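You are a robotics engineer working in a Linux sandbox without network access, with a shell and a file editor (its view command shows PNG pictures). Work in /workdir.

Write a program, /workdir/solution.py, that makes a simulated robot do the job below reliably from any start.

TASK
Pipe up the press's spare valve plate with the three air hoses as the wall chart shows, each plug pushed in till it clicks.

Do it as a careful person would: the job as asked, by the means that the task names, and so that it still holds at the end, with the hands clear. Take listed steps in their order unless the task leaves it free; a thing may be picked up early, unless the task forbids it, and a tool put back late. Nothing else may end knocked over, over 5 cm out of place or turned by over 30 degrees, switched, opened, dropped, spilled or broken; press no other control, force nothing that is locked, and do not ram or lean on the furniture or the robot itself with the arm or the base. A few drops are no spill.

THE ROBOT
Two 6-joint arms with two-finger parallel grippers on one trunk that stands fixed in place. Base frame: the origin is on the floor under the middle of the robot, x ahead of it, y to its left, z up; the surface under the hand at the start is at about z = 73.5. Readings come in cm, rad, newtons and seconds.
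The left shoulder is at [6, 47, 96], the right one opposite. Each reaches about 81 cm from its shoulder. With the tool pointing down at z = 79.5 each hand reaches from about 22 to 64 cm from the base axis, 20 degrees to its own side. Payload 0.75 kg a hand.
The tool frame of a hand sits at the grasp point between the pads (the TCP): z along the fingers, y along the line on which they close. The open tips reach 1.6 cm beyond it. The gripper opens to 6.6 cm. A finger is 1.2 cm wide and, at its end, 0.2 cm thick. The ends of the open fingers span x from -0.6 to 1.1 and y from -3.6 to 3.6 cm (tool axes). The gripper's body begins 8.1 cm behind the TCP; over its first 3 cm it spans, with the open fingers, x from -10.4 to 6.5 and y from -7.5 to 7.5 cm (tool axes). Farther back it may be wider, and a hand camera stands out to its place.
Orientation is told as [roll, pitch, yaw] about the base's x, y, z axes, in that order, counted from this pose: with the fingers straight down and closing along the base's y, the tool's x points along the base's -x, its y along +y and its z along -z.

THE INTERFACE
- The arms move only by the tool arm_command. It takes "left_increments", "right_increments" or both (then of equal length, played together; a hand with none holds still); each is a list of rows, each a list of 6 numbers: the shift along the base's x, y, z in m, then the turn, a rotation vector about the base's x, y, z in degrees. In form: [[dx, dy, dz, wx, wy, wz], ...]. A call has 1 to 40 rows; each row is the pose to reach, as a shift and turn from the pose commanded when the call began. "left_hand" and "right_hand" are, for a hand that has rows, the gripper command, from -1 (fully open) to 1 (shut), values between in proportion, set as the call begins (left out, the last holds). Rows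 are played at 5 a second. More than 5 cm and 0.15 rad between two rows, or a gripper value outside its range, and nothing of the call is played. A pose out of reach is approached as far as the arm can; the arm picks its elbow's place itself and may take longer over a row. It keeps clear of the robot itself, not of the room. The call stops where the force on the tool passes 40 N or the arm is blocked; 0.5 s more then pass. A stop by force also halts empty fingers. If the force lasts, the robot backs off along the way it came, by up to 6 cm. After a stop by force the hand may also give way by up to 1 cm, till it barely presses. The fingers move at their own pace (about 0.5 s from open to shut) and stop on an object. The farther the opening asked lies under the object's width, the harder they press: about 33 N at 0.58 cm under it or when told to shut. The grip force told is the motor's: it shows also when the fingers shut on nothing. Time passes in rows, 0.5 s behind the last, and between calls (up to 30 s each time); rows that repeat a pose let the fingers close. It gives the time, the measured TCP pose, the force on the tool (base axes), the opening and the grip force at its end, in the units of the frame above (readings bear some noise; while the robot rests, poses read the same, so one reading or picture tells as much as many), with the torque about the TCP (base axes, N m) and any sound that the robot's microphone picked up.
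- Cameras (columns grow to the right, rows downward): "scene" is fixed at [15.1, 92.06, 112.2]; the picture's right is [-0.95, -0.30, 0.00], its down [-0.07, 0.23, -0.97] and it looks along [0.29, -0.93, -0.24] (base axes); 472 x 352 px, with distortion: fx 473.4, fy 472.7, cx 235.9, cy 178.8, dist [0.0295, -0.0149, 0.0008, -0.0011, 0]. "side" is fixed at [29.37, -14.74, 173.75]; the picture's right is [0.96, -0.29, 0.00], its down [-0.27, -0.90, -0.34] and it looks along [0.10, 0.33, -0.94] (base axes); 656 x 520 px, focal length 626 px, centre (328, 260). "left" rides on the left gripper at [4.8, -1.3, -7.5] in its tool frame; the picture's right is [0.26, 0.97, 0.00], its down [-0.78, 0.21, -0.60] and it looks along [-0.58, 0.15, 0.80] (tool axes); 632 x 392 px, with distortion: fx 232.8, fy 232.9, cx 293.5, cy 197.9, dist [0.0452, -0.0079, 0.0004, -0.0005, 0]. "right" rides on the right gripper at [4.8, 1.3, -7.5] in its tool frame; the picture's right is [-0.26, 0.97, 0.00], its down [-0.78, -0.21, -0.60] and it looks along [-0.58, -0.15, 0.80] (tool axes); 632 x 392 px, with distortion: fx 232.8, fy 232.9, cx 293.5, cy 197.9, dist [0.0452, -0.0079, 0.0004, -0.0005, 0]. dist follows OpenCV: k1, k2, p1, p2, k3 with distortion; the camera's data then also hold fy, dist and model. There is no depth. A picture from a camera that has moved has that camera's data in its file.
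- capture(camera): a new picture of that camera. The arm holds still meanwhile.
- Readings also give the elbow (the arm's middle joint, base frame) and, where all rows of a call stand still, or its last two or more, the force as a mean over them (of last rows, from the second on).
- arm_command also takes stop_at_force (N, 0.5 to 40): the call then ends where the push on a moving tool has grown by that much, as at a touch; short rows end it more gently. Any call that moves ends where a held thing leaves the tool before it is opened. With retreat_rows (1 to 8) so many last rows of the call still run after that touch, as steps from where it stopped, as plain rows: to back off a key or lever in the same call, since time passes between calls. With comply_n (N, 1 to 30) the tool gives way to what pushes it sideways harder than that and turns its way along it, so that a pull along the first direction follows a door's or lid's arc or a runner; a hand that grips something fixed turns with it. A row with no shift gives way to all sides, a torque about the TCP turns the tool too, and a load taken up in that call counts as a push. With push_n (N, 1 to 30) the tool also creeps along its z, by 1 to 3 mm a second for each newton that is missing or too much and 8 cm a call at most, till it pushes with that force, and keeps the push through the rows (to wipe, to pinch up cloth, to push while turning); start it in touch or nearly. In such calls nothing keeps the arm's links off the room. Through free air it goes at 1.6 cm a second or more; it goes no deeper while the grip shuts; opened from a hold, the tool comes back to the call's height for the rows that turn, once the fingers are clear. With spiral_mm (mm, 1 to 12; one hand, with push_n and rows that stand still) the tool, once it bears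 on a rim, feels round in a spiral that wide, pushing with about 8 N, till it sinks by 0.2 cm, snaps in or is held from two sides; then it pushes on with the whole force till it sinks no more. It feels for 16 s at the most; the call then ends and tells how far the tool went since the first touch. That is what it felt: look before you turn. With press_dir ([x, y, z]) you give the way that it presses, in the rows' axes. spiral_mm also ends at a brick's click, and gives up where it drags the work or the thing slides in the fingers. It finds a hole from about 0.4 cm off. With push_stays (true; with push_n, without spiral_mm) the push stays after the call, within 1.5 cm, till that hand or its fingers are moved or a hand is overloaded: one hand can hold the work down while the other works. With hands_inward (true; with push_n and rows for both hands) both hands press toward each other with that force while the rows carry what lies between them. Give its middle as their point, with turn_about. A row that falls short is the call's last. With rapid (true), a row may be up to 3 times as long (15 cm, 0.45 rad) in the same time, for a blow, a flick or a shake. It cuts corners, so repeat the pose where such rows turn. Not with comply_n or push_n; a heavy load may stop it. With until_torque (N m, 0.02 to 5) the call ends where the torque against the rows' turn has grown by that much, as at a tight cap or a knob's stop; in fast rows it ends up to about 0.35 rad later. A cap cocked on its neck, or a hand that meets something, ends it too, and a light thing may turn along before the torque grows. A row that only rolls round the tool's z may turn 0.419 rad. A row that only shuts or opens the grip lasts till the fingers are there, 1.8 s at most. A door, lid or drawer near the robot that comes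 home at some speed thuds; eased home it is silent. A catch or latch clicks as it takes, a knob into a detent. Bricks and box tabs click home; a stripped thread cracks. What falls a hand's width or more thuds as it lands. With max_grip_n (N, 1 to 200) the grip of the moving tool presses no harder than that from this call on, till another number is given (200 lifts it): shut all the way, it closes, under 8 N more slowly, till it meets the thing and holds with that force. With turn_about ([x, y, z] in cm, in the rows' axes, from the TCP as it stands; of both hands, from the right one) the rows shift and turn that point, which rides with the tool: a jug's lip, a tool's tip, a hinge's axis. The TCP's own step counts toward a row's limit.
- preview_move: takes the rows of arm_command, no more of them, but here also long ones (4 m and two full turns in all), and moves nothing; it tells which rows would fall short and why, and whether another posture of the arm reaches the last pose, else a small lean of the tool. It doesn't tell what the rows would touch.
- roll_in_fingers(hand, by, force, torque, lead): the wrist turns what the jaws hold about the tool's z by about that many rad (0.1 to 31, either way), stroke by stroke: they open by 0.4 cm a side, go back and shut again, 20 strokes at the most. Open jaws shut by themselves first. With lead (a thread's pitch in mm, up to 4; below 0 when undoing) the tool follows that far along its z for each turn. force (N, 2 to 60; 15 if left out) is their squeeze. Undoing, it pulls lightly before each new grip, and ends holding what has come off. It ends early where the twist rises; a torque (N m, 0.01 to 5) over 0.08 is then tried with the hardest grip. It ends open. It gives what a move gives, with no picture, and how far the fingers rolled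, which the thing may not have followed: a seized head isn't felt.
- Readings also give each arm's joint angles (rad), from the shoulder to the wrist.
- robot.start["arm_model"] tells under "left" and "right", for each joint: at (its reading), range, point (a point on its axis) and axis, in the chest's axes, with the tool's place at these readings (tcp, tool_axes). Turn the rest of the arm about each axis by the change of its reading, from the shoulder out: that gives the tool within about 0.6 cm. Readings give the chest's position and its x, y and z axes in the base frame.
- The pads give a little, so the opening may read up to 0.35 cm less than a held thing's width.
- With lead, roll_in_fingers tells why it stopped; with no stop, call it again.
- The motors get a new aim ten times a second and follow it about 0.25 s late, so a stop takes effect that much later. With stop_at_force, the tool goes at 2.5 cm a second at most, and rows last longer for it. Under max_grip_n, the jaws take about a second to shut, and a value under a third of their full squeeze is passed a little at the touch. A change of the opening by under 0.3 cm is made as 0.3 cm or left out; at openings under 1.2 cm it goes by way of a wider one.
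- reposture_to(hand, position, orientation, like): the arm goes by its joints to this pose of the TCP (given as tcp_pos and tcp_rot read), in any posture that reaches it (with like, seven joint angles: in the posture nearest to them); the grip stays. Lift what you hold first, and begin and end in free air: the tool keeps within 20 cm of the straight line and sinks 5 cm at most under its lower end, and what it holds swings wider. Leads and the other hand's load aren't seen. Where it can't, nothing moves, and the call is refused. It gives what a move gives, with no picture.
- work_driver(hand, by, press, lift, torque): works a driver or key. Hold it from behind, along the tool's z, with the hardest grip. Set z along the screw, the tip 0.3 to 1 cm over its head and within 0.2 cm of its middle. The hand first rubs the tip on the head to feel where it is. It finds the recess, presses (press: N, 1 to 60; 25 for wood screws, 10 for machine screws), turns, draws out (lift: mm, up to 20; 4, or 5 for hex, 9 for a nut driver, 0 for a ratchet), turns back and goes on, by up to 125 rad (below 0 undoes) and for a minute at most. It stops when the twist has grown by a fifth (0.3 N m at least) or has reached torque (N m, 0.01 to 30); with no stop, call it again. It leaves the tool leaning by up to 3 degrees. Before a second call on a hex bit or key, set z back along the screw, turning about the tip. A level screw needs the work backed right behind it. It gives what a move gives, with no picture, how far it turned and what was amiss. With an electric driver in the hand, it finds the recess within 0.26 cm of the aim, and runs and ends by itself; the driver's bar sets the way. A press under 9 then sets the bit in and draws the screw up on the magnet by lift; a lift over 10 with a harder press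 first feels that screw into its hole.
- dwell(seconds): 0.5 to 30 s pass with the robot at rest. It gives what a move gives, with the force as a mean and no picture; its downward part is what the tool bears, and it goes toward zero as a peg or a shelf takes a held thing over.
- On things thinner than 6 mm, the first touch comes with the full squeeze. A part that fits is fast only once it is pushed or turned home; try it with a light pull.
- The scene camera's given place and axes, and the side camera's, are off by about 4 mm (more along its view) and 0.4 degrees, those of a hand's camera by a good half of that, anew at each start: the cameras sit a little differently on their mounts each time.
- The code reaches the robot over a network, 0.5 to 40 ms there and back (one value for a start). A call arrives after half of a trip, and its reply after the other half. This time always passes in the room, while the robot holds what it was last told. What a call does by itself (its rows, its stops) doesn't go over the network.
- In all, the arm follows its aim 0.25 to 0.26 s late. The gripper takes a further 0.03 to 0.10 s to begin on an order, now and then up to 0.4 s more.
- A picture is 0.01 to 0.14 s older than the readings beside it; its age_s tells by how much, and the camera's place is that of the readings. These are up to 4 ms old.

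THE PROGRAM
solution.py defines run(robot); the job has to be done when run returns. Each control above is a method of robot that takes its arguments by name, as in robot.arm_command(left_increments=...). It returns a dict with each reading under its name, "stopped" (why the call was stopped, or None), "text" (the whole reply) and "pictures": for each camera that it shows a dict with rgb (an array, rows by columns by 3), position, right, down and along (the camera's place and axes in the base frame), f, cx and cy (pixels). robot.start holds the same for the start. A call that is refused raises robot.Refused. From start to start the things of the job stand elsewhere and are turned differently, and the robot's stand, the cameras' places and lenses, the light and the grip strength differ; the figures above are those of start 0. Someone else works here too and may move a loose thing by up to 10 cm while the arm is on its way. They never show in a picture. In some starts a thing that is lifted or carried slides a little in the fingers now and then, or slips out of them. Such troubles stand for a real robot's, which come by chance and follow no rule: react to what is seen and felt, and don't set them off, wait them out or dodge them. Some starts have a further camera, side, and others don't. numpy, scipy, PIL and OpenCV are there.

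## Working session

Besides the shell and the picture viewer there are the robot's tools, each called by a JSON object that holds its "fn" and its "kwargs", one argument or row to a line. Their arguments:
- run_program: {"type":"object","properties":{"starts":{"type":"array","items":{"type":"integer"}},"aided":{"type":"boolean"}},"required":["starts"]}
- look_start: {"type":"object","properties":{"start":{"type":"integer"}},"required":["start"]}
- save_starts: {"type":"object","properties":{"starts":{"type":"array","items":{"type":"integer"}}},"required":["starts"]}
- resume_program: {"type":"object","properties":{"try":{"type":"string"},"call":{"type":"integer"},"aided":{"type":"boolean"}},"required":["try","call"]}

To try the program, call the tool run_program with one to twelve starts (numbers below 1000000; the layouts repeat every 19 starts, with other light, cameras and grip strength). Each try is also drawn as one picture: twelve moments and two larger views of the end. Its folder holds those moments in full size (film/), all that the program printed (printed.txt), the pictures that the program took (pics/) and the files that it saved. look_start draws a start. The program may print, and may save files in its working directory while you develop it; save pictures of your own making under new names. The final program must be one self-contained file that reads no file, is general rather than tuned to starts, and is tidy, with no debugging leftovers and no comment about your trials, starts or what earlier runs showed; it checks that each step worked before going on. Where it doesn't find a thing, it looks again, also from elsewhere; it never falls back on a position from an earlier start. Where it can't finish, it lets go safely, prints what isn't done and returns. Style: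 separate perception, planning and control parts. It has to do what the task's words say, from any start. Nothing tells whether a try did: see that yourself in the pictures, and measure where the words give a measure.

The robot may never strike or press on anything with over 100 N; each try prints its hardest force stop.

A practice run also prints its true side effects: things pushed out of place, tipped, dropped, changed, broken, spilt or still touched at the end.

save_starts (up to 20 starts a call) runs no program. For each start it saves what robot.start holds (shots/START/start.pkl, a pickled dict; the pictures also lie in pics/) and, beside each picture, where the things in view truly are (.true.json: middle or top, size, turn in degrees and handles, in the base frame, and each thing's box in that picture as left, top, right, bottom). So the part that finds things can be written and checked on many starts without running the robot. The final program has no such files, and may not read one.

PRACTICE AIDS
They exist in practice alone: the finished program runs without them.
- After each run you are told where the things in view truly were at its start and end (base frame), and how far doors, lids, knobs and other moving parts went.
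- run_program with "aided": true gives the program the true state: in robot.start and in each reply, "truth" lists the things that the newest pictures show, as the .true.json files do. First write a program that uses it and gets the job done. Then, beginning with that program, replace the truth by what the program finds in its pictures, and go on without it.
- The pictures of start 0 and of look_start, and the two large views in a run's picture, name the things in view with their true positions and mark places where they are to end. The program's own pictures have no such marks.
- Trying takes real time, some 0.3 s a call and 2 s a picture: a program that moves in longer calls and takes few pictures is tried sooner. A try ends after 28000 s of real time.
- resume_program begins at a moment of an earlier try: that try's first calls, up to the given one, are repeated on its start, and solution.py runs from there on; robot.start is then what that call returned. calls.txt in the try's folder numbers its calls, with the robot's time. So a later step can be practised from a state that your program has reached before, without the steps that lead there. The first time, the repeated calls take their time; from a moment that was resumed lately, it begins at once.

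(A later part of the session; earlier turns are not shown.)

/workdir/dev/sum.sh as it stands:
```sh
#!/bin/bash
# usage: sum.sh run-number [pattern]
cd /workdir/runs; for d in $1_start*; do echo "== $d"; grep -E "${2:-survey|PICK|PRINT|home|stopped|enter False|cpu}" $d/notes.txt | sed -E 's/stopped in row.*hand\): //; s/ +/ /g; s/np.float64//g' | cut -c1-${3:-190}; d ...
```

```bash
cd /workdir; dev/sum.sh 013 "PRINT|home False|stopped|enter False|survey [46]"
```

```text
== 013_start19
[ 12] survey 6 r(-6.5 6.6 0.7|-20 -3|0.55) r(-10.5 -3.5 0.7|-17 -3|0.47) b(-23.8 12.6 0.7|30 -3|0.84) b(-18.6 3.2 0.7|28 -4|0.66) y(-6.3 -28.4 0.7|23 -3|0.81) y(-10.9 -18.5 0.7|24 -2|0.74)
[298] >> the force on the tool passed its limit at 40 N (the readings are from after the stop); the commanded pose is now the measured one None
[298] PRINT the fingers do not hold the yellow plug alone
[381] survey 4 y(-3.7 -7.6 0.7|0 0|0.64)
[385] PRINT the yellow plug is not where it was seen
[393] survey 4 y(-3.7 -7.6 0.7|0 0|0.66)
[397] PRINT the yellow plug is not where it was seen
[405] survey 4 y(-3.7 -7.6 0.7|0 0|0.64)
[409] PRINT the yellow plug is not where it was seen
[417] survey 4 y(-3.7 -7.6 0.7|0 0|0.62)
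[421] PRINT the yellow plug is not where it was seen
[429] survey 4 y(-3.7 -7.6 0.7|0 0|0.63)
[433] PRINT the yellow plug is not where it was seen
[441] survey 4 y(-3.7 -7.6 0.7|0 0|0.66)
[445] PRINT the yellow plug is not where it was seen
[453] survey 4 y(-3.7 -7.6 0.7|0 0|0.64)
[457] PRINT the yellow plug is not where it was seen
[465] survey 4 y(-3.7 -7.6 0.7|0 0|0.65)
[469] PRINT the yellow plug is not where it was seen
[477] survey 4 y(-3.8 -7.6 0.7|0 0|0.62)
[481] PRINT the yellow plug is not where it was seen
[489] survey 4 y(-3.8 -7.6 0.7|0 0|0.63)
[493] PRINT the yellow plug is not where it was seen
[501] survey 4 y(-3.7 -7.6 0.7|0 0|0.64)
[505] PRINT the yellow plug is not where it was seen
[513] survey 4 y(-3.7 -7.6 0.7|0 0|0.64)
[517] PRINT the yellow plug is not where it was seen
[525] survey 4 y(-3.7 -7.6 0.7|0 0|0.65)
[529] PRINT the yellow plug is not where it was seen
[537] survey 4 y(-3.7 -7.6 0.7|0 0|0.65)
[541] PRINT the yellow plug is not where it was seen
[549] survey 4 y(-3.7 -7.6 0.7|0 0|0.64)
[553] PRINT the yellow plug is not where it was seen
[561] survey 4 y(-3.8 -7.6 0.7|0 0|0.63)
[565] PRINT the yellow plug is not where it was seen
[573] survey 4 y(-3.7 -7.6 0.7|0 0|0.66)
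[577] PRINT the yellow plug is not where it was seen
[585] survey 4 y(-3.7 -7.7 0.7|0 0|0.63)
[589] PRINT the yellow plug is not where it was seen
[597] survey 4 y(-3.7 -7.6 0.7|0 0|0.65)
[601] PRINT the yellow plug is not where it was seen
[603] PRINT Not done: no plug is home in B.
== 013_start20
[440] >> the force on the tool passed its limit at 40 N (the readings are from after the stop); the commanded pose is now the measured one None
[449] PRINT All six plugs are home.
== 013_start23
[ 12] survey 6 r(-12.8 3.7 0.7|14 -4|0.65) r(-12.6 -7.5 0.7|-172 -12|0.47) b(-14.2 17.2 0.7|-19 -5|0.65) b(-9.8 27.1 0.7|-22 -4|0.54) y(-18.6 -22.5 0.7|-54 -1|0.89) y(-8.4 -16.3 0.7|-51 -3|0
[ 16] PRINT the blue plug is not where it was seen
[ 24] PRINT the blue plug is not where it was seen
[ 36] survey 6 r(-12.8 3.6 0.7|14 -4|0.67) r(-10.5 -7.1 0.7|11 -3|0.51) b(-9.8 27.2 0.7|-22 -4|0.55) b(-14.2 17.1 0.7|-19 -5|0.68) y(-18.7 -22.5 0.7|-54 -1|0.89) y(-8.4 -16.3 0.7|-51 -3|0.70
[190] survey 6 b(-9.8 27.1 0.7|-21 -4|0.54) y(-18.6 -22.4 0.7|-57 -1|0.88) y(-8.6 -15.9 0.7|-54 -1|0.59)
[458] PRINT All six plugs are home.
== 013_start25
[ 12] survey 6 r(-9.6 17.2 0.7|16 -2|0.67) r(-6.5 6.6 0.7|14 -1|0.58) b(-18.2 11.3 0.7|-18 -5|0.60) b(-14.9 22.6 0.7|-15 -4|0.60) y(-11.9 -18.9 0.7|21 -2|0.66) y(-7.5 -29.1 0.7|22 0|0.56)
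[173] PRINT the blue plug is not where it was seen
[181] PRINT the blue plug is not where it was seen
[500] PRINT All six plugs are home.
== 013_start26
[ 97] survey 6 r(-11.7 1.1 0.8|-59 -7|0.68) b(-18.9 13.3 0.7|45 -5|0.46) b(-10.6 5.6 0.7|40 -4|0.43) y(-7.3 -20.9 0.7|19 -2|0.77) y(-11.2 -10.4 0.7|21 -1|0.74)
[198] enter False plug [-2.46 -8.19 4.52 -0.34 0.11] F [-15.9 8.7 1.8] w 1.34 true [-2.58 -8.2 4.68 0. 0. ]
[450] PRINT All six plugs are home.
== 013_start28
[ 97] survey 6 r(-13.1 3.2 0.8|-58 -6|0.74) b(-20.7 20.7 0.7|23 -4|0.81) y(-11.2 -24.8 0.7|-21 -1|0.95) y(-7.2 -14.6 0.7|-20 -2|0.75)
[411] PRINT All six plugs are home.
== 013_start29
[102] survey 6 r(-10.2 4.5 0.8|-43 0|0.62) b(-20.4 21.4 0.7|10 -5|0.69) b(-17.3 15.2 0.7|31 -6|0.48) y(-14.1 -27.0 0.7|-7 -2|0.85) y(-13.0 -16.0 0.7|-4 -2|0.78)
[433] PRINT All six plugs are home.
== 013_start30
[ 91] PRINT the red plug is not where it was seen
[ 99] PRINT the red plug is not where it was seen
[436] PRINT All six plugs are home.
== 013_start31
[ 33] survey 6 r(-8.8 7.6 0.7|-17 -4|0.68) r(-13.2 -2.5 0.7|-21 -3|0.59) b(-13.6 11.6 0.8|-13 -2|0.59) b(-10.0 25.6 0.7|1 -3|0.57) y(-12.0 -18.6 0.7|14 -2|0.73) y(-15.2 -8.0 0.7|18 -2|0.73)
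[ 37] PRINT the blue plug is not where it was seen
[ 47] PRINT the blue plug is not where it was seen
[190] survey 6 b(-10.1 25.5 0.7|0 -3|0.57) b(-13.3 11.8 0.7|-16 0|0.52) y(-15.2 -7.9 0.7|18 -2|0.72) y(-12.0 -18.6 0.7|14 -3|0.70)
[261] survey 6 b(-10.1 25.5 0.7|0 -3|0.57) b(-13.3 11.8 0.7|-13 -2|0.50) y(-11.2 -15.3 0.7|-46 -1|0.69)
[333] survey 6 b(-10.1 25.5 0.7|0 -4|0.56) b(-13.2 11.9 0.7|-13 -3|0.47)
[345] >> the force on the tool passed its limit at 40 N (the readings are from after the stop); the commanded pose is now the measured one None
[345] PRINT the left arm was stopped: the force on the tool passed its limit at 40 N (the readings are from after the stop); the commanded pose is now the measured one
[442] PRINT the fingers do not hold the blue plug alone
[460] survey 6 b(-10.7 13.3 0.7|57 -1|0.47)
[469] PRINT the fingers do not hold the blue plug alone
[484] survey 6 b(-10.7 13.3 0.7|57 -1|0.47)
[493] PRINT the fingers do not hold the blue plug alone
[508] survey 6 b(-10.7 13.4 0.7|57 -1|0.48)
[516] PRINT the blue plug is not where it was seen
[528] survey 6 b(-10.7 13.3 0.7|58 -1|0.48)
[555] enter False plug [-2.48 6.92 4.42 -1.14 2.71] F [-18.2 3.4 2.4] w 1.29 true [-2.58 6.9 4.6 -3. 5. ]
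[611] PRINT All six plugs are home.
== 013_start32
[ 8] PRINT the blue plug is not where it was seen
[ 16] PRINT the blue plug is not where it was seen
[ 97] survey 6 r(-11.1 5.0 0.8|-43 0|0.63) b(-17.7 14.0 0.7|-18 -6|0.51) b(-14.0 23.9 0.7|-23 0|0.45) y(-18.8 -20.3 0.7|-18 -3|0.96) y(-15.7 -9.5 0.7|-13 -4|0.85)
[267] enter False plug [ -2.44 -17.9 4.69 0.53 0.66] F [-12.8 -0.7 3.9] w 1.25 true [ -2.58 -17.9 4.82 0. -1. ]
[464] PRINT All six plugs are home.
== 013_start33
[167] survey 6 b(-9.8 25.0 0.7|19 -4|0.53) b(-6.6 9.5 0.7|-4 -3|0.49) y(-7.7 3.6 0.8|19 0|0.69) y(-6.9 -15.4 0.7|-12 -2|0.61)
[189] enter False plug [ -3.08 -18. 4.52 -0.13 0.25] F [-3.7 -3.1 2.2] w 1.36 true [ -3.18 -18. 4.68 0. 0. ]
[193] PRINT the yellow plug sits badly in the fingers
[213] >> the force on the tool passed its limit at 40 N (the readings are from after the stop); the commanded pose is now the measured one None
[213] PRINT the fingers do not hold the yellow plug alone
[473] PRINT All six plugs are home.
== 013_start34
[ 8] PRINT the blue plug is not where it was seen
[ 16] PRINT the blue plug is not where it was seen
[ 24] PRINT the blue plug is not where it was seen
[ 32] PRINT the blue plug is not where it was seen
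[137] enter False plug [-2.49 11.81 4.39 0.01 0.33] F [-20.3 4.4 3.4] w 1.31 true [-2.58 11.8 4.53 0. 1. ]
[299] enter False plug [-2.51 7.14 3.93 -0.1 -0.31] F [-14. 1.2 3.9] w 1.3 true [-2.58 7.1 4.07 0. 0. ]
[490] PRINT All six plugs are home.
```

```bash
cd /workdir; wc -l src/*.py dev/debug.py; cat src/g_job.py
```

```text
  123 src/a_geom.py
  211 src/b_image.py
  147 src/c_plate.py
  256 src/d_plug.py
  212 src/e_plan.py
  169 src/f_arm.py
  344 src/g_job.py
   66 dev/debug.py
 1528 total
# ======================================================================================
# Control: taking, carrying and pushing home a plug
# ======================================================================================

class Setback(Exception):
    """A step did not work out; the hand is empty or has to be emptied, and the job goes on afresh."""


class Hand:
    """The skills of one arm. `seated` lists the ports that have their plugs; `hold` is a plug's pose in the tool."""

    def __init__(self, arm, seated):
        self.arm, self.seated = arm, seated
        self.colour = self.hold = None

    def seated_plugs(self):
        return [port_pose(port, 0, HOME_DEPTH) for port in self.seated]

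    def look(self):
        picture = self.arm.look(self.seated_plugs())
        picture.hidden |= plug_cover(picture, self.seated_plugs())
        return picture

    def go(self, *goals, **options):
        if not self.arm.move(*goals, **options):
            raise Setback(f"the {self.arm.name} arm was stopped: {self.arm.stopped}")

    def sight(self, plug, within):
        """Finds a plug anew from where the hand is."""
        found = [other for other in find_plugs([self.look()], plug.colour, (plug.sleeve, within + 0.6))
                 if other.sureness > 0.3 and np.linalg.norm(other.sleeve - plug.sleeve) < within]
        if not found:
            raise Setback(f"the {plug.colour} plug is not where it was seen")
        return max(found, key=lambda other: other.sureness - 0.1 * np.linalg.norm(other.sleeve - plug.sleeve))

    def pick(self, move):
        """Comes down on a plug in stages, looking after each, and lifts it a little."""
        arm, plug, grasp = self.arm, move.plug, move.grasp

        def target(place=GRIP_PLACE):
            tool = grasp_pose(plug.pose, grasp.tilt, grasp.skew, place)
            if arm.strain(tool, slack=True) == np.inf or clearance(tool, 3.3) < 0.2:
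                raise Setback(f"the {plug.colour} plug lies out of reach")
            return tool

        self.go(backed(target(), LOOK_BACK), **arm.grip_option(3.4))
        plug = self.sight(plug, 5.0)
        if move.place is None:
            grasp = min(direct_grasp([arm], plug.pose, move.port), Grasp(99, arm, grasp.tilt, grasp.skew))
        self.go(backed(target(), 5.0))
        plug = self.sight(plug, 2.0)
        _, opening, place = min(
            (crowding(plug.picture, plug.pose @ Pose(p=place * X), opening, 2 * RADIUS)
             + 0.03 * (3.4 - opening) + 0.05 * abs(place - GRIP_PLACE), opening, place)
            for opening in (3.4, 2.8, 2.3) for place in GRIP_PLACE + np.array([-0.5, -0.25, 0, 0.25, 0.5]))
        self.go(backed(target(place), 2.2), pace=1.5, **arm.grip_option(opening))
        plug = self.sight(plug, 1.2)
        tool = target(place)
        self.go(tool.moved(-0.1 * Z), pace=1.0, contact=True)
        if arm.pose.p[2] > tool.p[2] + 0.12:
            self.go(tool.moved(-0.1 * Z), pace=1.0, contact=True)
        self.colour, self.hold = plug.colour, centred(arm.pose.inv() @ plug.pose)
        arm.grip(0.0)
        self.check_grip()
        self.go(arm.pose.moved(2.5 * Z), pace=1.2)
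        self.check_hold()

    def check_grip(self):
        if not 1.1 < self.arm.width < 1.6:
            raise Setback(f"the fingers do not hold the {self.colour} plug alone")

    def check_hold(self):
        """Looks where the hand is, and how the plug sits in it."""
        arm = self.arm
        self.check_grip()
        for _ in range(2):
            picture = arm.look([*self.seated_plugs(), arm.pose @ self.hold])
            picture.camera = arm.mount
            picture.hidden = finger_mask(picture, arm.mount, arm.width, (-arm.side,))
            hold = find_held(picture, self.colour, self.hold)
            if hold:
                self.hold = centred(hold, exactly=False)
                return
        raise Setback(f"the {self.colour} plug does not show between the fingers")

    def tip_from(self, port):
        return (self.arm.pose @ self.hold)(TIP_END * X) - port_point(port)

    def bring(self, port, roll, depth, lift=0.0, **options):
        self.go(port_pose(port, roll, depth, lift) @ self.hold.inv(), **options)

    def best_roll(self, port):
        cost, roll = plan_insertion(self.arm, port, self.hold)
        if cost == np.inf or not sits_well(self.hold):
            raise Setback(f"the {self.colour} plug sits badly in the fingers")
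        return roll

    def carry(self, port, corner):
        """Lifts the plug over the other hoses and takes it by way of the corner to before its port."""
        arm = self.arm
        start, end = arm.pose @ self.hold, port_pose(port, self.best_roll(port), -4.5, 3.0)
        lifted = start.moved(max(0.0, CARRY_HEIGHT - start.p[2]) * Z)
        ways = [lifted.moved(share * (corner - lifted.p), start.to(end)[3:] * 0.6) for share in (1, 0.6, 0.3)]
        ways = [way for way in ways if arm.strain(way @ self.hold.inv()) < 4][:1]
        self.go(*(pose @ self.hold.inv() for pose in (lifted, *ways, end)))
        self.check_hold()

    def insert(self, port):
        for _ in range(3):
            roll = self.best_roll(port)
            self.line_up(port, roll)
            if self.enter(port, roll) and self.push_home(port, roll):
                return self.let_go()
            self.draw_back(port, roll)
        raise Setback(f"the {self.colour} plug did not click into {port}")

    def line_up(self, port, roll):
        """Creeps up to the port, looking after each step."""
        for depth, lift in ((-2.6, 0.8), (-1.7, 0.0), (-1.0, 0.0), (-0.55, 0.0)):
            self.bring(port, roll, depth, lift, pace=1.0)
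            self.check_hold()
        for _ in range(4):
            tip = self.tip_from(port)
            if np.hypot(*tip[1:]) < 0.1:
                break
            self.bring(port, roll, min(tip[0] + 0.12, -0.2), pace=1.0)
            self.check_hold()

    def enter(self, port, roll):
        """Puts the tip into the bore; false if it stays on the rim."""
        arm = self.arm
        arm.clicked = False
        if not sits_well(self.hold) or clearance(port_pose(port, roll, HOME_DEPTH) @ self.hold.inv(), 1.5) < 0.1:
            return False
        for depth in (0.05, 0.5):
            self.bring(port, roll, depth, pace=0.3, contact=True)
        for _ in range(3):
            if self.tip_from(port)[0] < 0.3:
                arm.nudge(np.zeros(6), 2.5 * X, port_point(port))
        self.check_hold()
        return self.tip_from(port)[0] > 0.2

    def push_home(self, port, roll):
        """Pushes in small steps till the plug clicks, and keeps it on the port's axis by sight."""
        arm = self.arm
        track = (port_pose(port, roll, 0.0) @ self.hold.inv()).moved(np.clip(self.tip_from(port), -0.1, 0.1))

        def push():
            effort = np.clip((35 - np.linalg.norm(arm.force)) / 4, -1, 1)
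            stray = arm.pose.to(track) * [0, 1, 1, 1, 1, 1]
            return arm.nudge(0.7 * stray + np.r_[0.04 * effort * X, 0, 0, 0], 0.8 * effort * X, port_point(port))

        for _ in range(20):
            if not (push() and push()):
                break
            self.check_hold()
            if arm.clicked:
                push(), push()
                break
        self.check_hold()
        return self.tip_from(port)[0] > HOME_DEPTH - 0.3 and (arm.clicked or self.holds_fast(port))

    def holds_fast(self, port):
        """Tries a plug with a light pull."""
        self.arm.relax()
        self.arm.nudge(np.zeros(6), -14 * X, port_point(port))
        self.check_hold()
        return self.tip_from(port)[0] > HOME_DEPTH - 0.3

    def draw_back(self, port, roll):
        self.arm.relax()
        self.go(self.arm.pose.moved(-1.6 * X), pace=0.4)
        self.bring(port, roll, -3.5, 1.2, pace=1.0)
        self.check_hold()

    def let_go(self):
        self.arm.relax()
        self.arm.grip(2.8)
        self.colour = self.hold = None
        self.retreat()

    def retreat(self):
        arm = self.arm
        arm.move(backed(arm.pose, 3.5), backed(arm.pose, 6.0).moved(4 * Z), pace=1.5)

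    def put_down(self, place=None):
        """Lays what the fingers hold on the table, at the given pose of the plug or about where it is."""
        arm = self.arm
        plug = arm.pose @ self.hold
        if arm.width > 0.3:
            if place is None:
                if plug.p[0] > -5 and plug.p[2] > 3:
                    arm.relax()
                    arm.move(arm.pose.moved(-3.0 * X), pace=0.6)
                place = plug_pose([min(plug.p[0], -10.0), plug.p[1], RADIUS], plug.R[:, 0] * [1, 1, 0])
            tool = place @ self.hold.inv()
            tool = tool.moved(max(0.1, 0.1 - tool(hand_points(1.5))[:, 2].min()) * Z)
            height = max(arm.pose.p[2], tool.p[2] + (6.0 if np.linalg.norm((place.p - plug.p)[:2]) > 2 else 0.0))
            arm.move(*(pose.moved((height - pose.p[2]) * Z) for pose in (arm.pose, tool)))
            arm.move(tool.moved(1.0 * Z), pace=1.5)
            arm.move(tool, pace=1.0, contact=True)
        self.let_go()

    def hover(self, place, heading, tilt):
        """Goes with open fingers to a pose high over the table, or as near to it as is easy for the arm."""
        arm = self.arm
        shifts = np.array(list(itertools.product((0, 4, 8), arm.side * np.arange(-6, 31, 2), (0, -4, -8))))
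        poses = [Pose(tool_axes(arm.side * heading, tilt), place + shift) for shift in shifts]
        costs = np.array([arm.strain(pose) for pose in poses]) + 0.2 * np.linalg.norm(shifts * [2, 1, 1], axis=1)
        if costs.min() < np.inf:
            arm.move(poses[costs.argmin()], pace=4.0, **arm.grip_option(arm.FULL_OPENING))

    def park(self):
        shoulder = self.arm.calibration.to_work(self.arm.kinematics.shoulder)
        self.hover([-22, shoulder[1] - self.arm.side * 12, 32], 0, 0)


def centred(hold, exactly=True):
    """A plug's pose in the tool frame with its y towards the tool's; flat pads also centre and align it."""
    keep = [1, 0 if exactly else 1, 1]
    axis = unit(hold.R[:, 0] * keep)
    up = unit(np.cross(axis, Y * np.sign(hold.R[1, 1])))
    return Pose(np.c_[axis, np.cross(up, axis), up], hold.p * keep)


# ======================================================================================
# The job
# ======================================================================================

TABLE_HEIGHT = 73.5
# Views over the table: the left and the right hand's place, how far they turn inward, and their tilt.
VIEWS = [([-29, 13, 36], [-29, -15, 36], -15, 10), ([-24, 24, 30], [-24, -8, 30], -15, -5),
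         ([-24, 4, 28], [-24, -27, 28], 0, 0)]


def fixed_pictures(robot):
    """Pictures of the fixed cameras: those of the start, then new ones with the hands out of the way."""
    names = [name for name in ("scene", "side") if name in robot.start["pictures"]]
    yield [Picture(robot.start["pictures"][name]) for name in names]
    for _ in range(2):
        robot.arm_command(**{name + "_increments": [[0, side * 0.03 * k, 0.005 * k, 0, 0, 0] for k in range(1, 5)]
                             for name, side in (("left", 1), ("right", -1))})
        yield [Picture(robot.capture(camera=name)["pictures"][name]) for name in names]


def find_work_frame(robot):
    """The transform from the base frame to the work frame, and the pictures in which the plate was found."""
    for pictures in fixed_pictures(robot):
        for height in TABLE_HEIGHT + np.array([0, -4, 4, -8, 8]):
            found = [(*find_plate(picture, height), picture) for picture in pictures]
            found = [(plate, fit, picture) for plate, fit, picture in found if fit.agreeing > 80 and fit.share > 0.4]
            for plate, _, picture in found:
                picture.camera = plate.inv() @ picture.reported
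            if found:
                plate = max(found, key=lambda result: result[1].agreeing)[0]
                return Pose(turn(Z * rotvec(plate.R)[2]), plate.p).inv(), [picture for _, _, picture in found]
    return None, []


class Job:
    def __init__(self, robot, to_work, fixed):
        self.robot, self.fixed = robot, fixed
        self.chart, self.seated = None, []
        self.failures, self.shifts = [], []
        self.hands = {arm: Hand(arm, self.seated) for arm in (Arm(robot, name, to_work) for name in ("left", "right"))}

    def missing(self, colour):
        return [port for port in self.chart[colour] if port not in self.seated]

    def view(self, left, right, heading, tilt):
        """Brings both hands over the table, the one with the freer way first, and takes their pictures."""
        hands, places = list(self.hands.values()), (left, right)
        for k in sorted((0, 1), key=lambda k: -abs(places[k][1] - hands[1 - k].arm.pose.p[1])):
            hands[k].hover(places[k], heading, tilt)
        return [hand.look() for hand in hands]

    def survey(self):
        """Looks from one view after another till the chart is read and all loose plugs show."""
        pictures, plugs = [], []
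        for view in VIEWS:
            pictures += self.view(*view)
            self.chart = self.chart or read_chart(pictures + self.fixed)
            if self.chart:
                plugs = [plug for colour in self.chart for plug in self.loose_plugs(pictures, colour)]
                if sum(plug.sureness > 0.5 for plug in plugs) == len(PORTS) - len(self.seated):
                    break
        return plugs, pictures

    def loose_plugs(self, pictures, colour):
        plugs = [plug for plug in find_plugs(pictures, colour) if plug.sureness > 0.3] if self.missing(colour) else []
        for plug in plugs:
            plug.failures, plug.shifts = (sum(other == colour and np.linalg.norm(point - plug.sleeve) < within
                                              for other, point in record)
                                          for record, within in ((self.failures, 2.0), (self.shifts, 6.0)))
        return sorted(plugs, key=lambda plug: 0.15 * plug.failures - plug.sureness)[:len(self.missing(colour))]

    def step(self):
        plugs, pictures = self.survey()
        if not self.chart:
            raise Setback("the wall chart can't be read")
        planner = Planner(list(self.hands), self.chart, self.seated, plugs, pictures)
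        move = next(filter(None, planner.moves()), None)
        if move is None:
            raise Setback("no loose plug shows that can be reached")
        hand = self.hands[move.grasp.arm]
        next(other for other in self.hands.values() if other is not hand).park()
        try:
            hand.pick(move)
        except Setback:
            self.failures.append((move.plug.colour, move.plug.sleeve))
            if not hand.hold:
                hand.retreat()
            raise
        if move.place:
            self.shifts.append((move.plug.colour, move.place(-0.8 * X)))
            hand.put_down(move.place)
        else:
            hand.carry(move.port, planner.corner(move.plug.pose.p, port_point(move.port)))
            hand.insert(move.port)
            self.seated.append(move.port)

    def run(self):
        for _ in range(26):
            if len(self.seated) == len(PORTS):
                break
            try:
                self.step()
            except Setback as setback:
                print(setback)
                for hand in self.hands.values():
                    if hand.hold:
                        hand.put_down()
        for hand in self.hands.values():
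            hand.park()
        undone = [port for port in PORTS if port not in self.seated]
        print(f"Not done: no plug is home in {', '.join(undone)}." if undone else "All six plugs are home.")


def run(robot):
    to_work, fixed = find_work_frame(robot)
    if to_work is None:
        print("Not done: the valve plate was not found, and no hose is plugged in.")
    else:
        Job(robot, to_work, fixed).run()
```

```bash
cd /workdir; cat src/e_plan.py src/f_arm.py
```

```text
# ======================================================================================
# Planning
# ======================================================================================

GRIP_PLACE = -0.75  # where along a plug the pads take it
TILTS = (15, 20, 25, 30, 35, 40)
LOOK_BACK = 10.0  # how far behind its grasp the hand stops to look
CARRY_HEIGHT = 8.0
HOME_DEPTH = TIP_END - NUT_END


def hand_points(width):
    """Points on the outside of the fingers and of the gripper's body, in the tool frame."""
    finger = [TIP_FRONT, TIP_BACK + 0.2 * Y, ROOT_BACK, ROOT_FRONT, [-1.0, 1.2, -1.0], [1.85, 2.5, -3.5],
              [-2.4, 0.6, -4.5], [-2.4, 3.0, -4.5], [1.85, 3.4, -5.5], [-2.6, 3.4, -7.0]]
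    body = itertools.product(np.linspace(-10.4, 6.5, 9), np.linspace(-7.5, 7.5, 7), (-8.1, -11.1))
    return np.concatenate([on_finger(finger, -1, width), on_finger(finger, 1, width), list(body)])


def clearance(tool, width):
    """The least distance from the hand to the plate and the wall, and from its body to the table."""
    points = tool(hand_points(width))
    outside = np.maximum(LOW - points[:, None], points[:, None] - HIGH)
    gaps = np.linalg.norm(np.maximum(outside, 0), axis=2) + np.minimum(outside.max(2), 0)
    return min(gaps.min(), WALL - 1 - points[:, 0].max(), points[20:, 2].min() - 1.5)


def grasp_pose(plug, tilt, skew=0.0, place=GRIP_PLACE):
    """The tool with its pads on both sides of a plug, and its fingertips level with the plug's underside."""
    axes = tool_axes(0, tilt)
    tips = np.array([TIP_FRONT, TIP_BACK])
    above = -(tips @ axes[2]).min() - RADIUS
    ahead = 0.2 / np.cos(np.radians(tilt)) - np.tan(np.radians(tilt)) * above
    tool = plug @ Pose(turn(np.radians(skew) * Z), place * X) @ Pose(axes, [ahead, 0, above])
    return tool.moved(max(0.0, -tool(tips)[:, 2].min()) * Z)


def backed(tool, distance):
    return tool.moved(-distance * tool.R[:, 2])


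def port_pose(port, roll, depth, lift=0.0):
    """A plug in line with a port, with its tip that deep in it."""
    return Pose(turn(np.radians(roll) * X), port_point(port) + (depth - TIP_END) * X + lift * Z)


def nominal_hold(tilt):
    """A plug's pose in the tool frame after a faultless grasp."""
    plug = Pose(p=RADIUS * Z)
    return grasp_pose(plug, tilt).inv() @ plug


def sits_well(hold):
    """Whether the pads cover enough of the sleeve for a firm push."""
    front, back = hold.inv()([TIP_FRONT, TIP_BACK])
    return -1.9 < (front[0] + back[0]) / 2 < 0.5 and min(front[2], back[2]) < -0.2


def insertion_cost(arm, port, hold, roll):
    start, end = (port_pose(port, roll, *place) @ hold.inv() for place in ((-3.0, 2.5), (HOME_DEPTH, 0.0)))
    if clearance(end, 1.5) < 0.25:
        return np.inf
    return 0.5 * arm.strain(start) + 1.5 * arm.strain(end) + (roll / 15) ** 2


def plan_insertion(arm, port, hold):
    """The cost of bringing a plug that is held so into a port, and the best roll about its axis."""
    return min((insertion_cost(arm, port, hold, roll), roll) for roll in range(-30, 31, 5))


def pick_cost(arm, plug, tilt, skew):
    tool = grasp_pose(plug, tilt, skew)
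    if min(clearance(tool, 3.3), clearance(backed(tool, 5), 3.3)) < 0.6:
        return np.inf
    return 0.6 * arm.strain(tool) + 0.3 * arm.strain(backed(tool, LOOK_BACK)) + 0.1 * arm.strain(tool.moved(6 * Z))


@dataclass(order=True)
class Grasp:
    """A way to take a plug: the tool's tilt against it, and by how much their headings differ."""
    cost: float
    arm: object = field(default=None, compare=False)
    tilt: float = 0.0
    skew: float = 0.0


def direct_grasp(arms, plug, port):
    """The best grasp with which one arm can both take the plug and push it into the port."""
    options = [Grasp(np.inf)]
    for arm, tilt in itertools.product(arms, TILTS):
        insertion = arm.insertion_cost(port, tilt) + ((tilt - 22) / 14) ** 2
        for skew in (0, -12, 12) if insertion < np.inf else ():
            options.append(Grasp(insertion + pick_cost(arm, plug, tilt, skew) + abs(skew) / 8, arm, tilt, skew))
    return min(options)


def plain_grasps(arms, plug):
    """All grasps with which a plug can be lifted."""
    grasps = [Grasp(pick_cost(arm, plug, tilt, skew) + abs(skew) / 30 + abs(tilt - 15) / 60, arm, tilt, skew)
              for arm in arms for tilt in (0, 15, 30, 45) for skew in (0, 180)]
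    return [grasp for grasp in grasps if grasp.cost < np.inf]


def loop_area(ports, passes=()):
    """Left, right and near bound of what a hose covers between two ports, and where it passes on its way there."""
    left, right = (PORTS[port] for port in ports)
    return max([left, *passes]) + 3.5, min([right, *passes]) - 3.5, 0.2 * (left - right) - 21


def intrusion(point, area):
    left, right, near = area
    return max(0.0, min(left - point[1], point[1] - right, point[0] - near))


@dataclass
class Move:
    """A plug that goes into its port or, where a place is given, is laid down there first."""
    plug: Sighting
    port: str
    grasp: Grasp
    place: Pose = None


class Planner:
    """Chooses the next move, so that no hose is twisted and no loose plug ends up under a finished loop."""

    def __init__(self, arms, chart, seated, plugs, pictures):
        self.arms, self.chart, self.seated, self.plugs, self.pictures = arms, chart, seated, plugs, pictures
        self.loops = [loop_area(ports) for ports in chart.values() if all(port in seated for port in ports)]

    def partner(self, plug):
        return next((other for other in self.plugs if other.colour == plug.colour and other is not plug), None)

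    def port_for(self, plug):
        """The left plug of a hose goes into the left port."""
        ports, other = [port for port in self.chart[plug.colour] if port not in self.seated], self.partner(plug)
        if other is None:
            return min(ports, key=lambda port: abs(PORTS[port] - plug.pose.p[1]))
        left = np.cross(Z, plug.pose.R[:, 0] + other.pose.R[:, 0] + 0.5 * X)
        return ports[int((plug.pose.p - other.pose.p) @ left < 0)]

    def blockers(self, colour):
        return [plug for plug in self.plugs if plug.colour != colour and plug.shifts < 2
                and intrusion(plug.sleeve, loop_area(self.chart[colour])) > 1.0]

    def trouble(self, plug):
        crowd = crowding(plug.picture, plug.pose @ Pose(p=GRIP_PLACE * X), 3.0, 2 * RADIUS + 0.3)
        return 30 * crowd + 5 * (1 - plug.sureness) + 8 * plug.failures

    def insertion(self, plug):
        """The cost and the move for putting a plug in; it is best where it draws its partner after it."""
        port, ports = self.port_for(plug), self.chart[plug.colour]
        grasp = direct_grasp(self.arms, plug.pose, port)
        cost = 0.5 * min(grasp.cost, 12) + self.trouble(plug)
        if self.partner(plug):
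            side = -1 if port == ports[0] else 1
            cost += 0.6 * max(0, side * (PORTS[port] - plug.pose.p[1]))
            cost += sum(intrusion([-9, PORTS[port] + 13 * side], loop) for loop in self.loops)
        return cost, Move(plug, port, grasp)

    def shift(self, plug, keep_clear):
        """A move that lays a plug down clear of those loops, where it can go straight into its port from."""
        port, partner, grasps = self.port_for(plug), self.partner(plug), plain_grasps(self.arms, plug.pose)
        anchor = partner.pose.p if partner else port_point(next(p for p in self.chart[plug.colour] if p != port))
        options = []
        for x, y, heading in itertools.product((-21.5, -19.5, -15, -10), np.arange(-28, 29, 2), (-30, 0, 30)):
            place = plug_pose([x, y, RADIUS], level(heading))
            cost = np.linalg.norm(place.p - plug.pose.p) / 5 + abs(wrap(heading - plug.heading)) / 60
            cost += max(0, abs(np.linalg.norm(place.p - anchor) - 14) - 5) / (3 if partner else 0.5)
            cost += 3 * sum(intrusion(place(-0.8 * X), loop) for loop in keep_clear)
            if partner and (y > anchor[1]) != (port == self.chart[plug.colour][0]):
                cost += 6
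            options.append((cost, place))
        best, move = np.inf, None
        for cost, place in sorted(options, key=lambda option: option[0]):
            if cost > best or not grasps:
                break
            cost += 10 * min(max(crowding(picture, place @ Pose(p=along * X), 5.0, -0.6, plug.colour)
                                 for along in (-1.5, 0.5)) for picture in self.pictures)
            cost += direct_grasp(self.arms, place, port).cost if cost < best else 0
            for grasp in grasps:
                total = cost + grasp.cost
                total += pick_cost(grasp.arm, place, grasp.tilt, grasp.skew) if total < best else 0
                if total < best:
                    best, move = total, Move(plug, port, grasp, place)
        return move

    def moves(self):
        """The moves that could come next, the best first."""
        def rank(colour):
            begun = any(port in self.seated for port in self.chart[colour])
            stuck = min(plug.failures for plug in self.plugs if plug.colour == colour) // 3
            return stuck, not begun, bool(self.blockers(colour)), -PORTS[self.chart[colour][0]]

        for colour in sorted({plug.colour for plug in self.plugs}, key=rank):
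            swept = loop_area(self.chart[colour], [plug.pose.p[1] for plug in self.plugs if plug.colour == colour])
            for plug in sorted(self.blockers(colour), key=self.trouble):
                if plug.failures < 2:
                    yield self.shift(plug, [*self.loops, swept])
            options = [self.insertion(plug) for plug in self.plugs if plug.colour == colour]
            for _, move in sorted(options, key=lambda option: option[0]):
                if move.grasp.cost > 8 and move.plug.shifts < 3:
                    yield self.shift(move.plug, self.loops)
                if move.grasp.cost < np.inf:
                    yield move

    def corner(self, start, end):
        """Where a carried plug turns: it goes forward first, out from under other hoses, but round the loops."""
        corners = [np.array([max(start[0], -9), start[1], CARRY_HEIGHT]), np.array([min(start[0], -9), end[1], CARRY_HEIGHT])]
        return min(corners, key=lambda corner: sum(intrusion(corner, loop) for loop in self.loops) > 0)


# ======================================================================================
# Control: one arm
# ======================================================================================

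class Calibration:
    """Where the tool truly is at given joint readings, learnt from sights of the plate (a Kalman filter).

    The state holds joint offsets, a shift of the whole arm, and a small error that fades as the tool travels.
    """
    LOCAL = spread(0.08, 0.35)

    def __init__(self, kinematics, to_work):
        self.kinematics, self.to_work = kinematics, to_work
        self.state = np.zeros(15)
        offsets = np.radians([0.7, 0.7, 0.8, 2.2, 2.2, 2.2])
        self.covariance = block_diag(np.diag(offsets ** 2), 0.7 ** 2 * np.eye(3), self.LOCAL)

    def pose(self, joints):
        offsets, shift, local = np.split(self.state, [6, 9])
        return (self.to_work @ self.kinematics.pose(joints + offsets)).moved(shift + local[:3], local[3:])

    def joints(self, pose):
        offsets, shift, local = np.split(self.state, [6, 9])
        return self.kinematics.joints(self.to_work.inv() @ pose.moved(-shift - local[:3], -local[3:])) - offsets

    def jacobian(self, joints):
        return block_diag(self.to_work.R, self.to_work.R) @ self.kinematics.jacobian(joints + self.state[:6])

    def travelled(self, distance):
        fade = np.r_[np.ones(9), np.full(6, np.exp(-distance / 4))]
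        self.state *= fade
        self.covariance *= np.outer(fade, fade)
        self.covariance[9:, 9:] += (1 - fade[-1] ** 2) * self.LOCAL

    def loaded(self, force):
        self.covariance[9:, 9:] += 0.1 * force * self.LOCAL

    def update(self, joints, measure):
        """`measure` takes the covariance of the tool's pose and gives a Fit of it, or None."""
        effect = np.c_[self.jacobian(joints), np.eye(6, 3), np.eye(6)]
        prior = effect @ self.covariance @ effect.T + spread(0.02, 0.08)
        fit = measure(prior)
        if fit:
            gain = self.covariance @ effect.T @ np.linalg.inv(prior)
            self.state += gain @ fit.change
            self.covariance -= gain @ (prior - fit.covariance) @ gain.T
        return fit


def between(start, end, shift, spin):
    """Poses on the straight way to the end, in steps of at most so many cm and rad."""
    way = start.to(end)
    count = int(np.ceil(max(np.linalg.norm(way[:3]) / shift, np.linalg.norm(way[3:]) / spin, 1e-6)))
    return [start.moved(*np.split(way * (k + 1) / count, 2)) for k in range(count)]


class Arm:
    """Moves one arm in the work frame. `lag` is how far each joint's command lies beyond the joint."""
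    PLAY = np.radians([0.12, 0.85, 0.3, 0.1, 0.12, 0.1])  # the lag that friction holds
    GIVE = np.radians([0.37, 0.22, 0.145, 1.5, 0.25, 1.5]) / 100  # lag for each N cm of load
    FULL_OPENING = 6.6

    def __init__(self, robot, name, to_work):
        self.robot, self.name, self.side = robot, name, 1 if name == "left" else -1
        self.kinematics = Kinematics(robot.start["arm_model"][name], np.array(robot.start["chest position"]))
        self.calibration = Calibration(self.kinematics, to_work)
        self.lag, self.clicked = np.zeros(6), False
        self.read(robot.start)
        picture = Picture(robot.start["pictures"][name])
        self.reported_mount = self.mount = self.kinematics.pose(self.joints).inv() @ picture.reported
        fit = fit_mount(picture, self.mount, self.width)
        if fit.share > 0.6:
            self.mount = self.mount.moved(fit.change[:3], fit.change[3:])
        self.insertion_cost = cache(lambda port, tilt: plan_insertion(self, port, nominal_hold(tilt))[0])

    @property
    def pose(self):
        return self.calibration.pose(self.joints)

    def strain(self, pose, slack=False):
        """How awkward a pose is for this arm; infinite where it is out of reach, or nearly so unless with slack."""
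        reach = np.linalg.norm(self.kinematics.wrist(self.calibration.to_work.inv() @ pose))
        _, _, _, roll, bend, spin = self.calibration.joints(pose)
        if not (20 < reach < 58.3 + 1.4 * slack and 0.22 - 0.12 * slack < bend < 2.1
                and abs(roll) < 2.1 + 0.5 * slack and abs(spin) < 2.8 + 0.2 * slack):
            return np.inf
        return sum(max(0, excess) ** 2 for excess in ((reach - 52) / 4, (0.55 - bend) / 0.2, (abs(roll) - 1.2) / 0.5))

    def read(self, reply):
        axes = Rotation.from_euler("xyz", reply[self.name + "_tcp_rot"]).as_matrix() @ TOOL_DOWN
        self.joints = self.kinematics.joints(Pose(axes, reply[self.name + "_tcp_pos"]))
        self.force = self.calibration.to_work.R @ reply[self.name + "_force"]
        self.width = reply[self.name + "_width"]
        self.stopped = reply["stopped"]
        self.listen(reply)

    def listen(self, reply):
        self.clicked |= any(sound in str(reply.get("heard")) for sound in ("snap", "click"))

    def look(self, plugs):
        """Takes a picture and learns from the plate in it where the hand is. Plugs may cover the plate."""
        reply = self.robot.capture(camera=self.name)
        self.listen(reply)
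        picture = Picture(reply["pictures"][self.name])
        joints = self.kinematics.joints(picture.reported @ self.reported_mount.inv())
        self.lag, self.joints = self.lag - wrap_angles(joints - self.joints), joints
        picture.hidden = finger_mask(picture, self.mount, self.width)
        picture.camera = self.pose @ self.mount
        covered = hose_cover(picture) | plug_cover(picture, plugs)
        self.fit = self.calibration.update(
            joints, lambda prior: locate_camera(picture, self.pose, self.mount, prior, covered))
        picture.camera = self.pose @ self.mount
        return picture

    def command(self, aims, **options):
        """Plays a list of joint commands, and comes to rest at the last."""
        before, origin = self.pose, self.kinematics.pose(self.joints + self.lag)
        poses = [origin]
        for aim in aims:
            poses += between(poses[-1], self.kinematics.pose(aim), 4.5, 0.14)
        poses = poses[1:] + poses[-1:] * 2
        for first in range(0, len(poses), 40):
            ways = [origin.to(pose) for pose in poses[first:first + 40]]
            rows = [[*(way[:3] / 100), *np.degrees(way[3:])] for way in ways]
            self.read(self.robot.arm_command(**{self.name + "_increments": np.array(rows).tolist()}, **options))
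            origin = poses[first + len(rows) - 1]
            if self.stopped:
                break
        self.lag = np.zeros(6) if self.stopped else wrap_angles(aims[-1] - self.joints)
        self.calibration.travelled(np.linalg.norm(before.to(self.pose) * [1, 1, 1, 10, 10, 10]))
        return not self.stopped

    def move(self, *goals, pace=2.5, contact=False, **options):
        """Goes through the poses on straight lines, taking up each joint's play where it turns back."""
        poses = [self.pose]
        for goal in goals:
            poses += between(poses[-1], goal, pace, 0.035 * pace)
        aims, previous, play = [], self.joints, np.clip(self.lag, -self.PLAY, self.PLAY)
        for pose in poses[1:]:
            joints = self.calibration.joints(pose)
            play = np.clip(play + 10 * wrap_angles(joints - previous), -self.PLAY, self.PLAY)
            aims.append(joints + play)
            previous = joints
        start = self.joints
        done = self.command(aims, **options)
        if done and not contact:
            moved = np.abs(wrap_angles(self.joints - start)) > np.radians(0.25)
            self.lag = np.where(moved & (np.abs(play) >= self.PLAY), play, np.clip(self.lag, -self.PLAY, self.PLAY))
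        return done

    def nudge(self, way, force, point):
        """Moves the tool a little way (shift, turn) while it presses with more force at a point."""
        jacobian = self.calibration.jacobian(self.joints)
        wrench = np.r_[force, np.cross(point - self.pose.p, force)]
        scaled = jacobian * np.r_[1, 1, 1, 10, 10, 10][:, None]
        step = np.linalg.solve(scaled.T @ scaled + 0.5 * np.eye(6), scaled.T @ (way * np.r_[1, 1, 1, 10, 10, 10]))
        self.calibration.loaded(np.linalg.norm(force))
        return self.command([self.joints + self.lag + step + self.GIVE * (jacobian.T @ wrench)])

    def relax(self):
        return self.command([self.joints])

    def grip_option(self, opening):
        return {self.name + "_hand": float(np.clip(1 - 2 * opening / self.FULL_OPENING, -1, 1))}

    def grip(self, opening):
        return self.command([self.joints + self.lag] * 2, **self.grip_option(opening))
```

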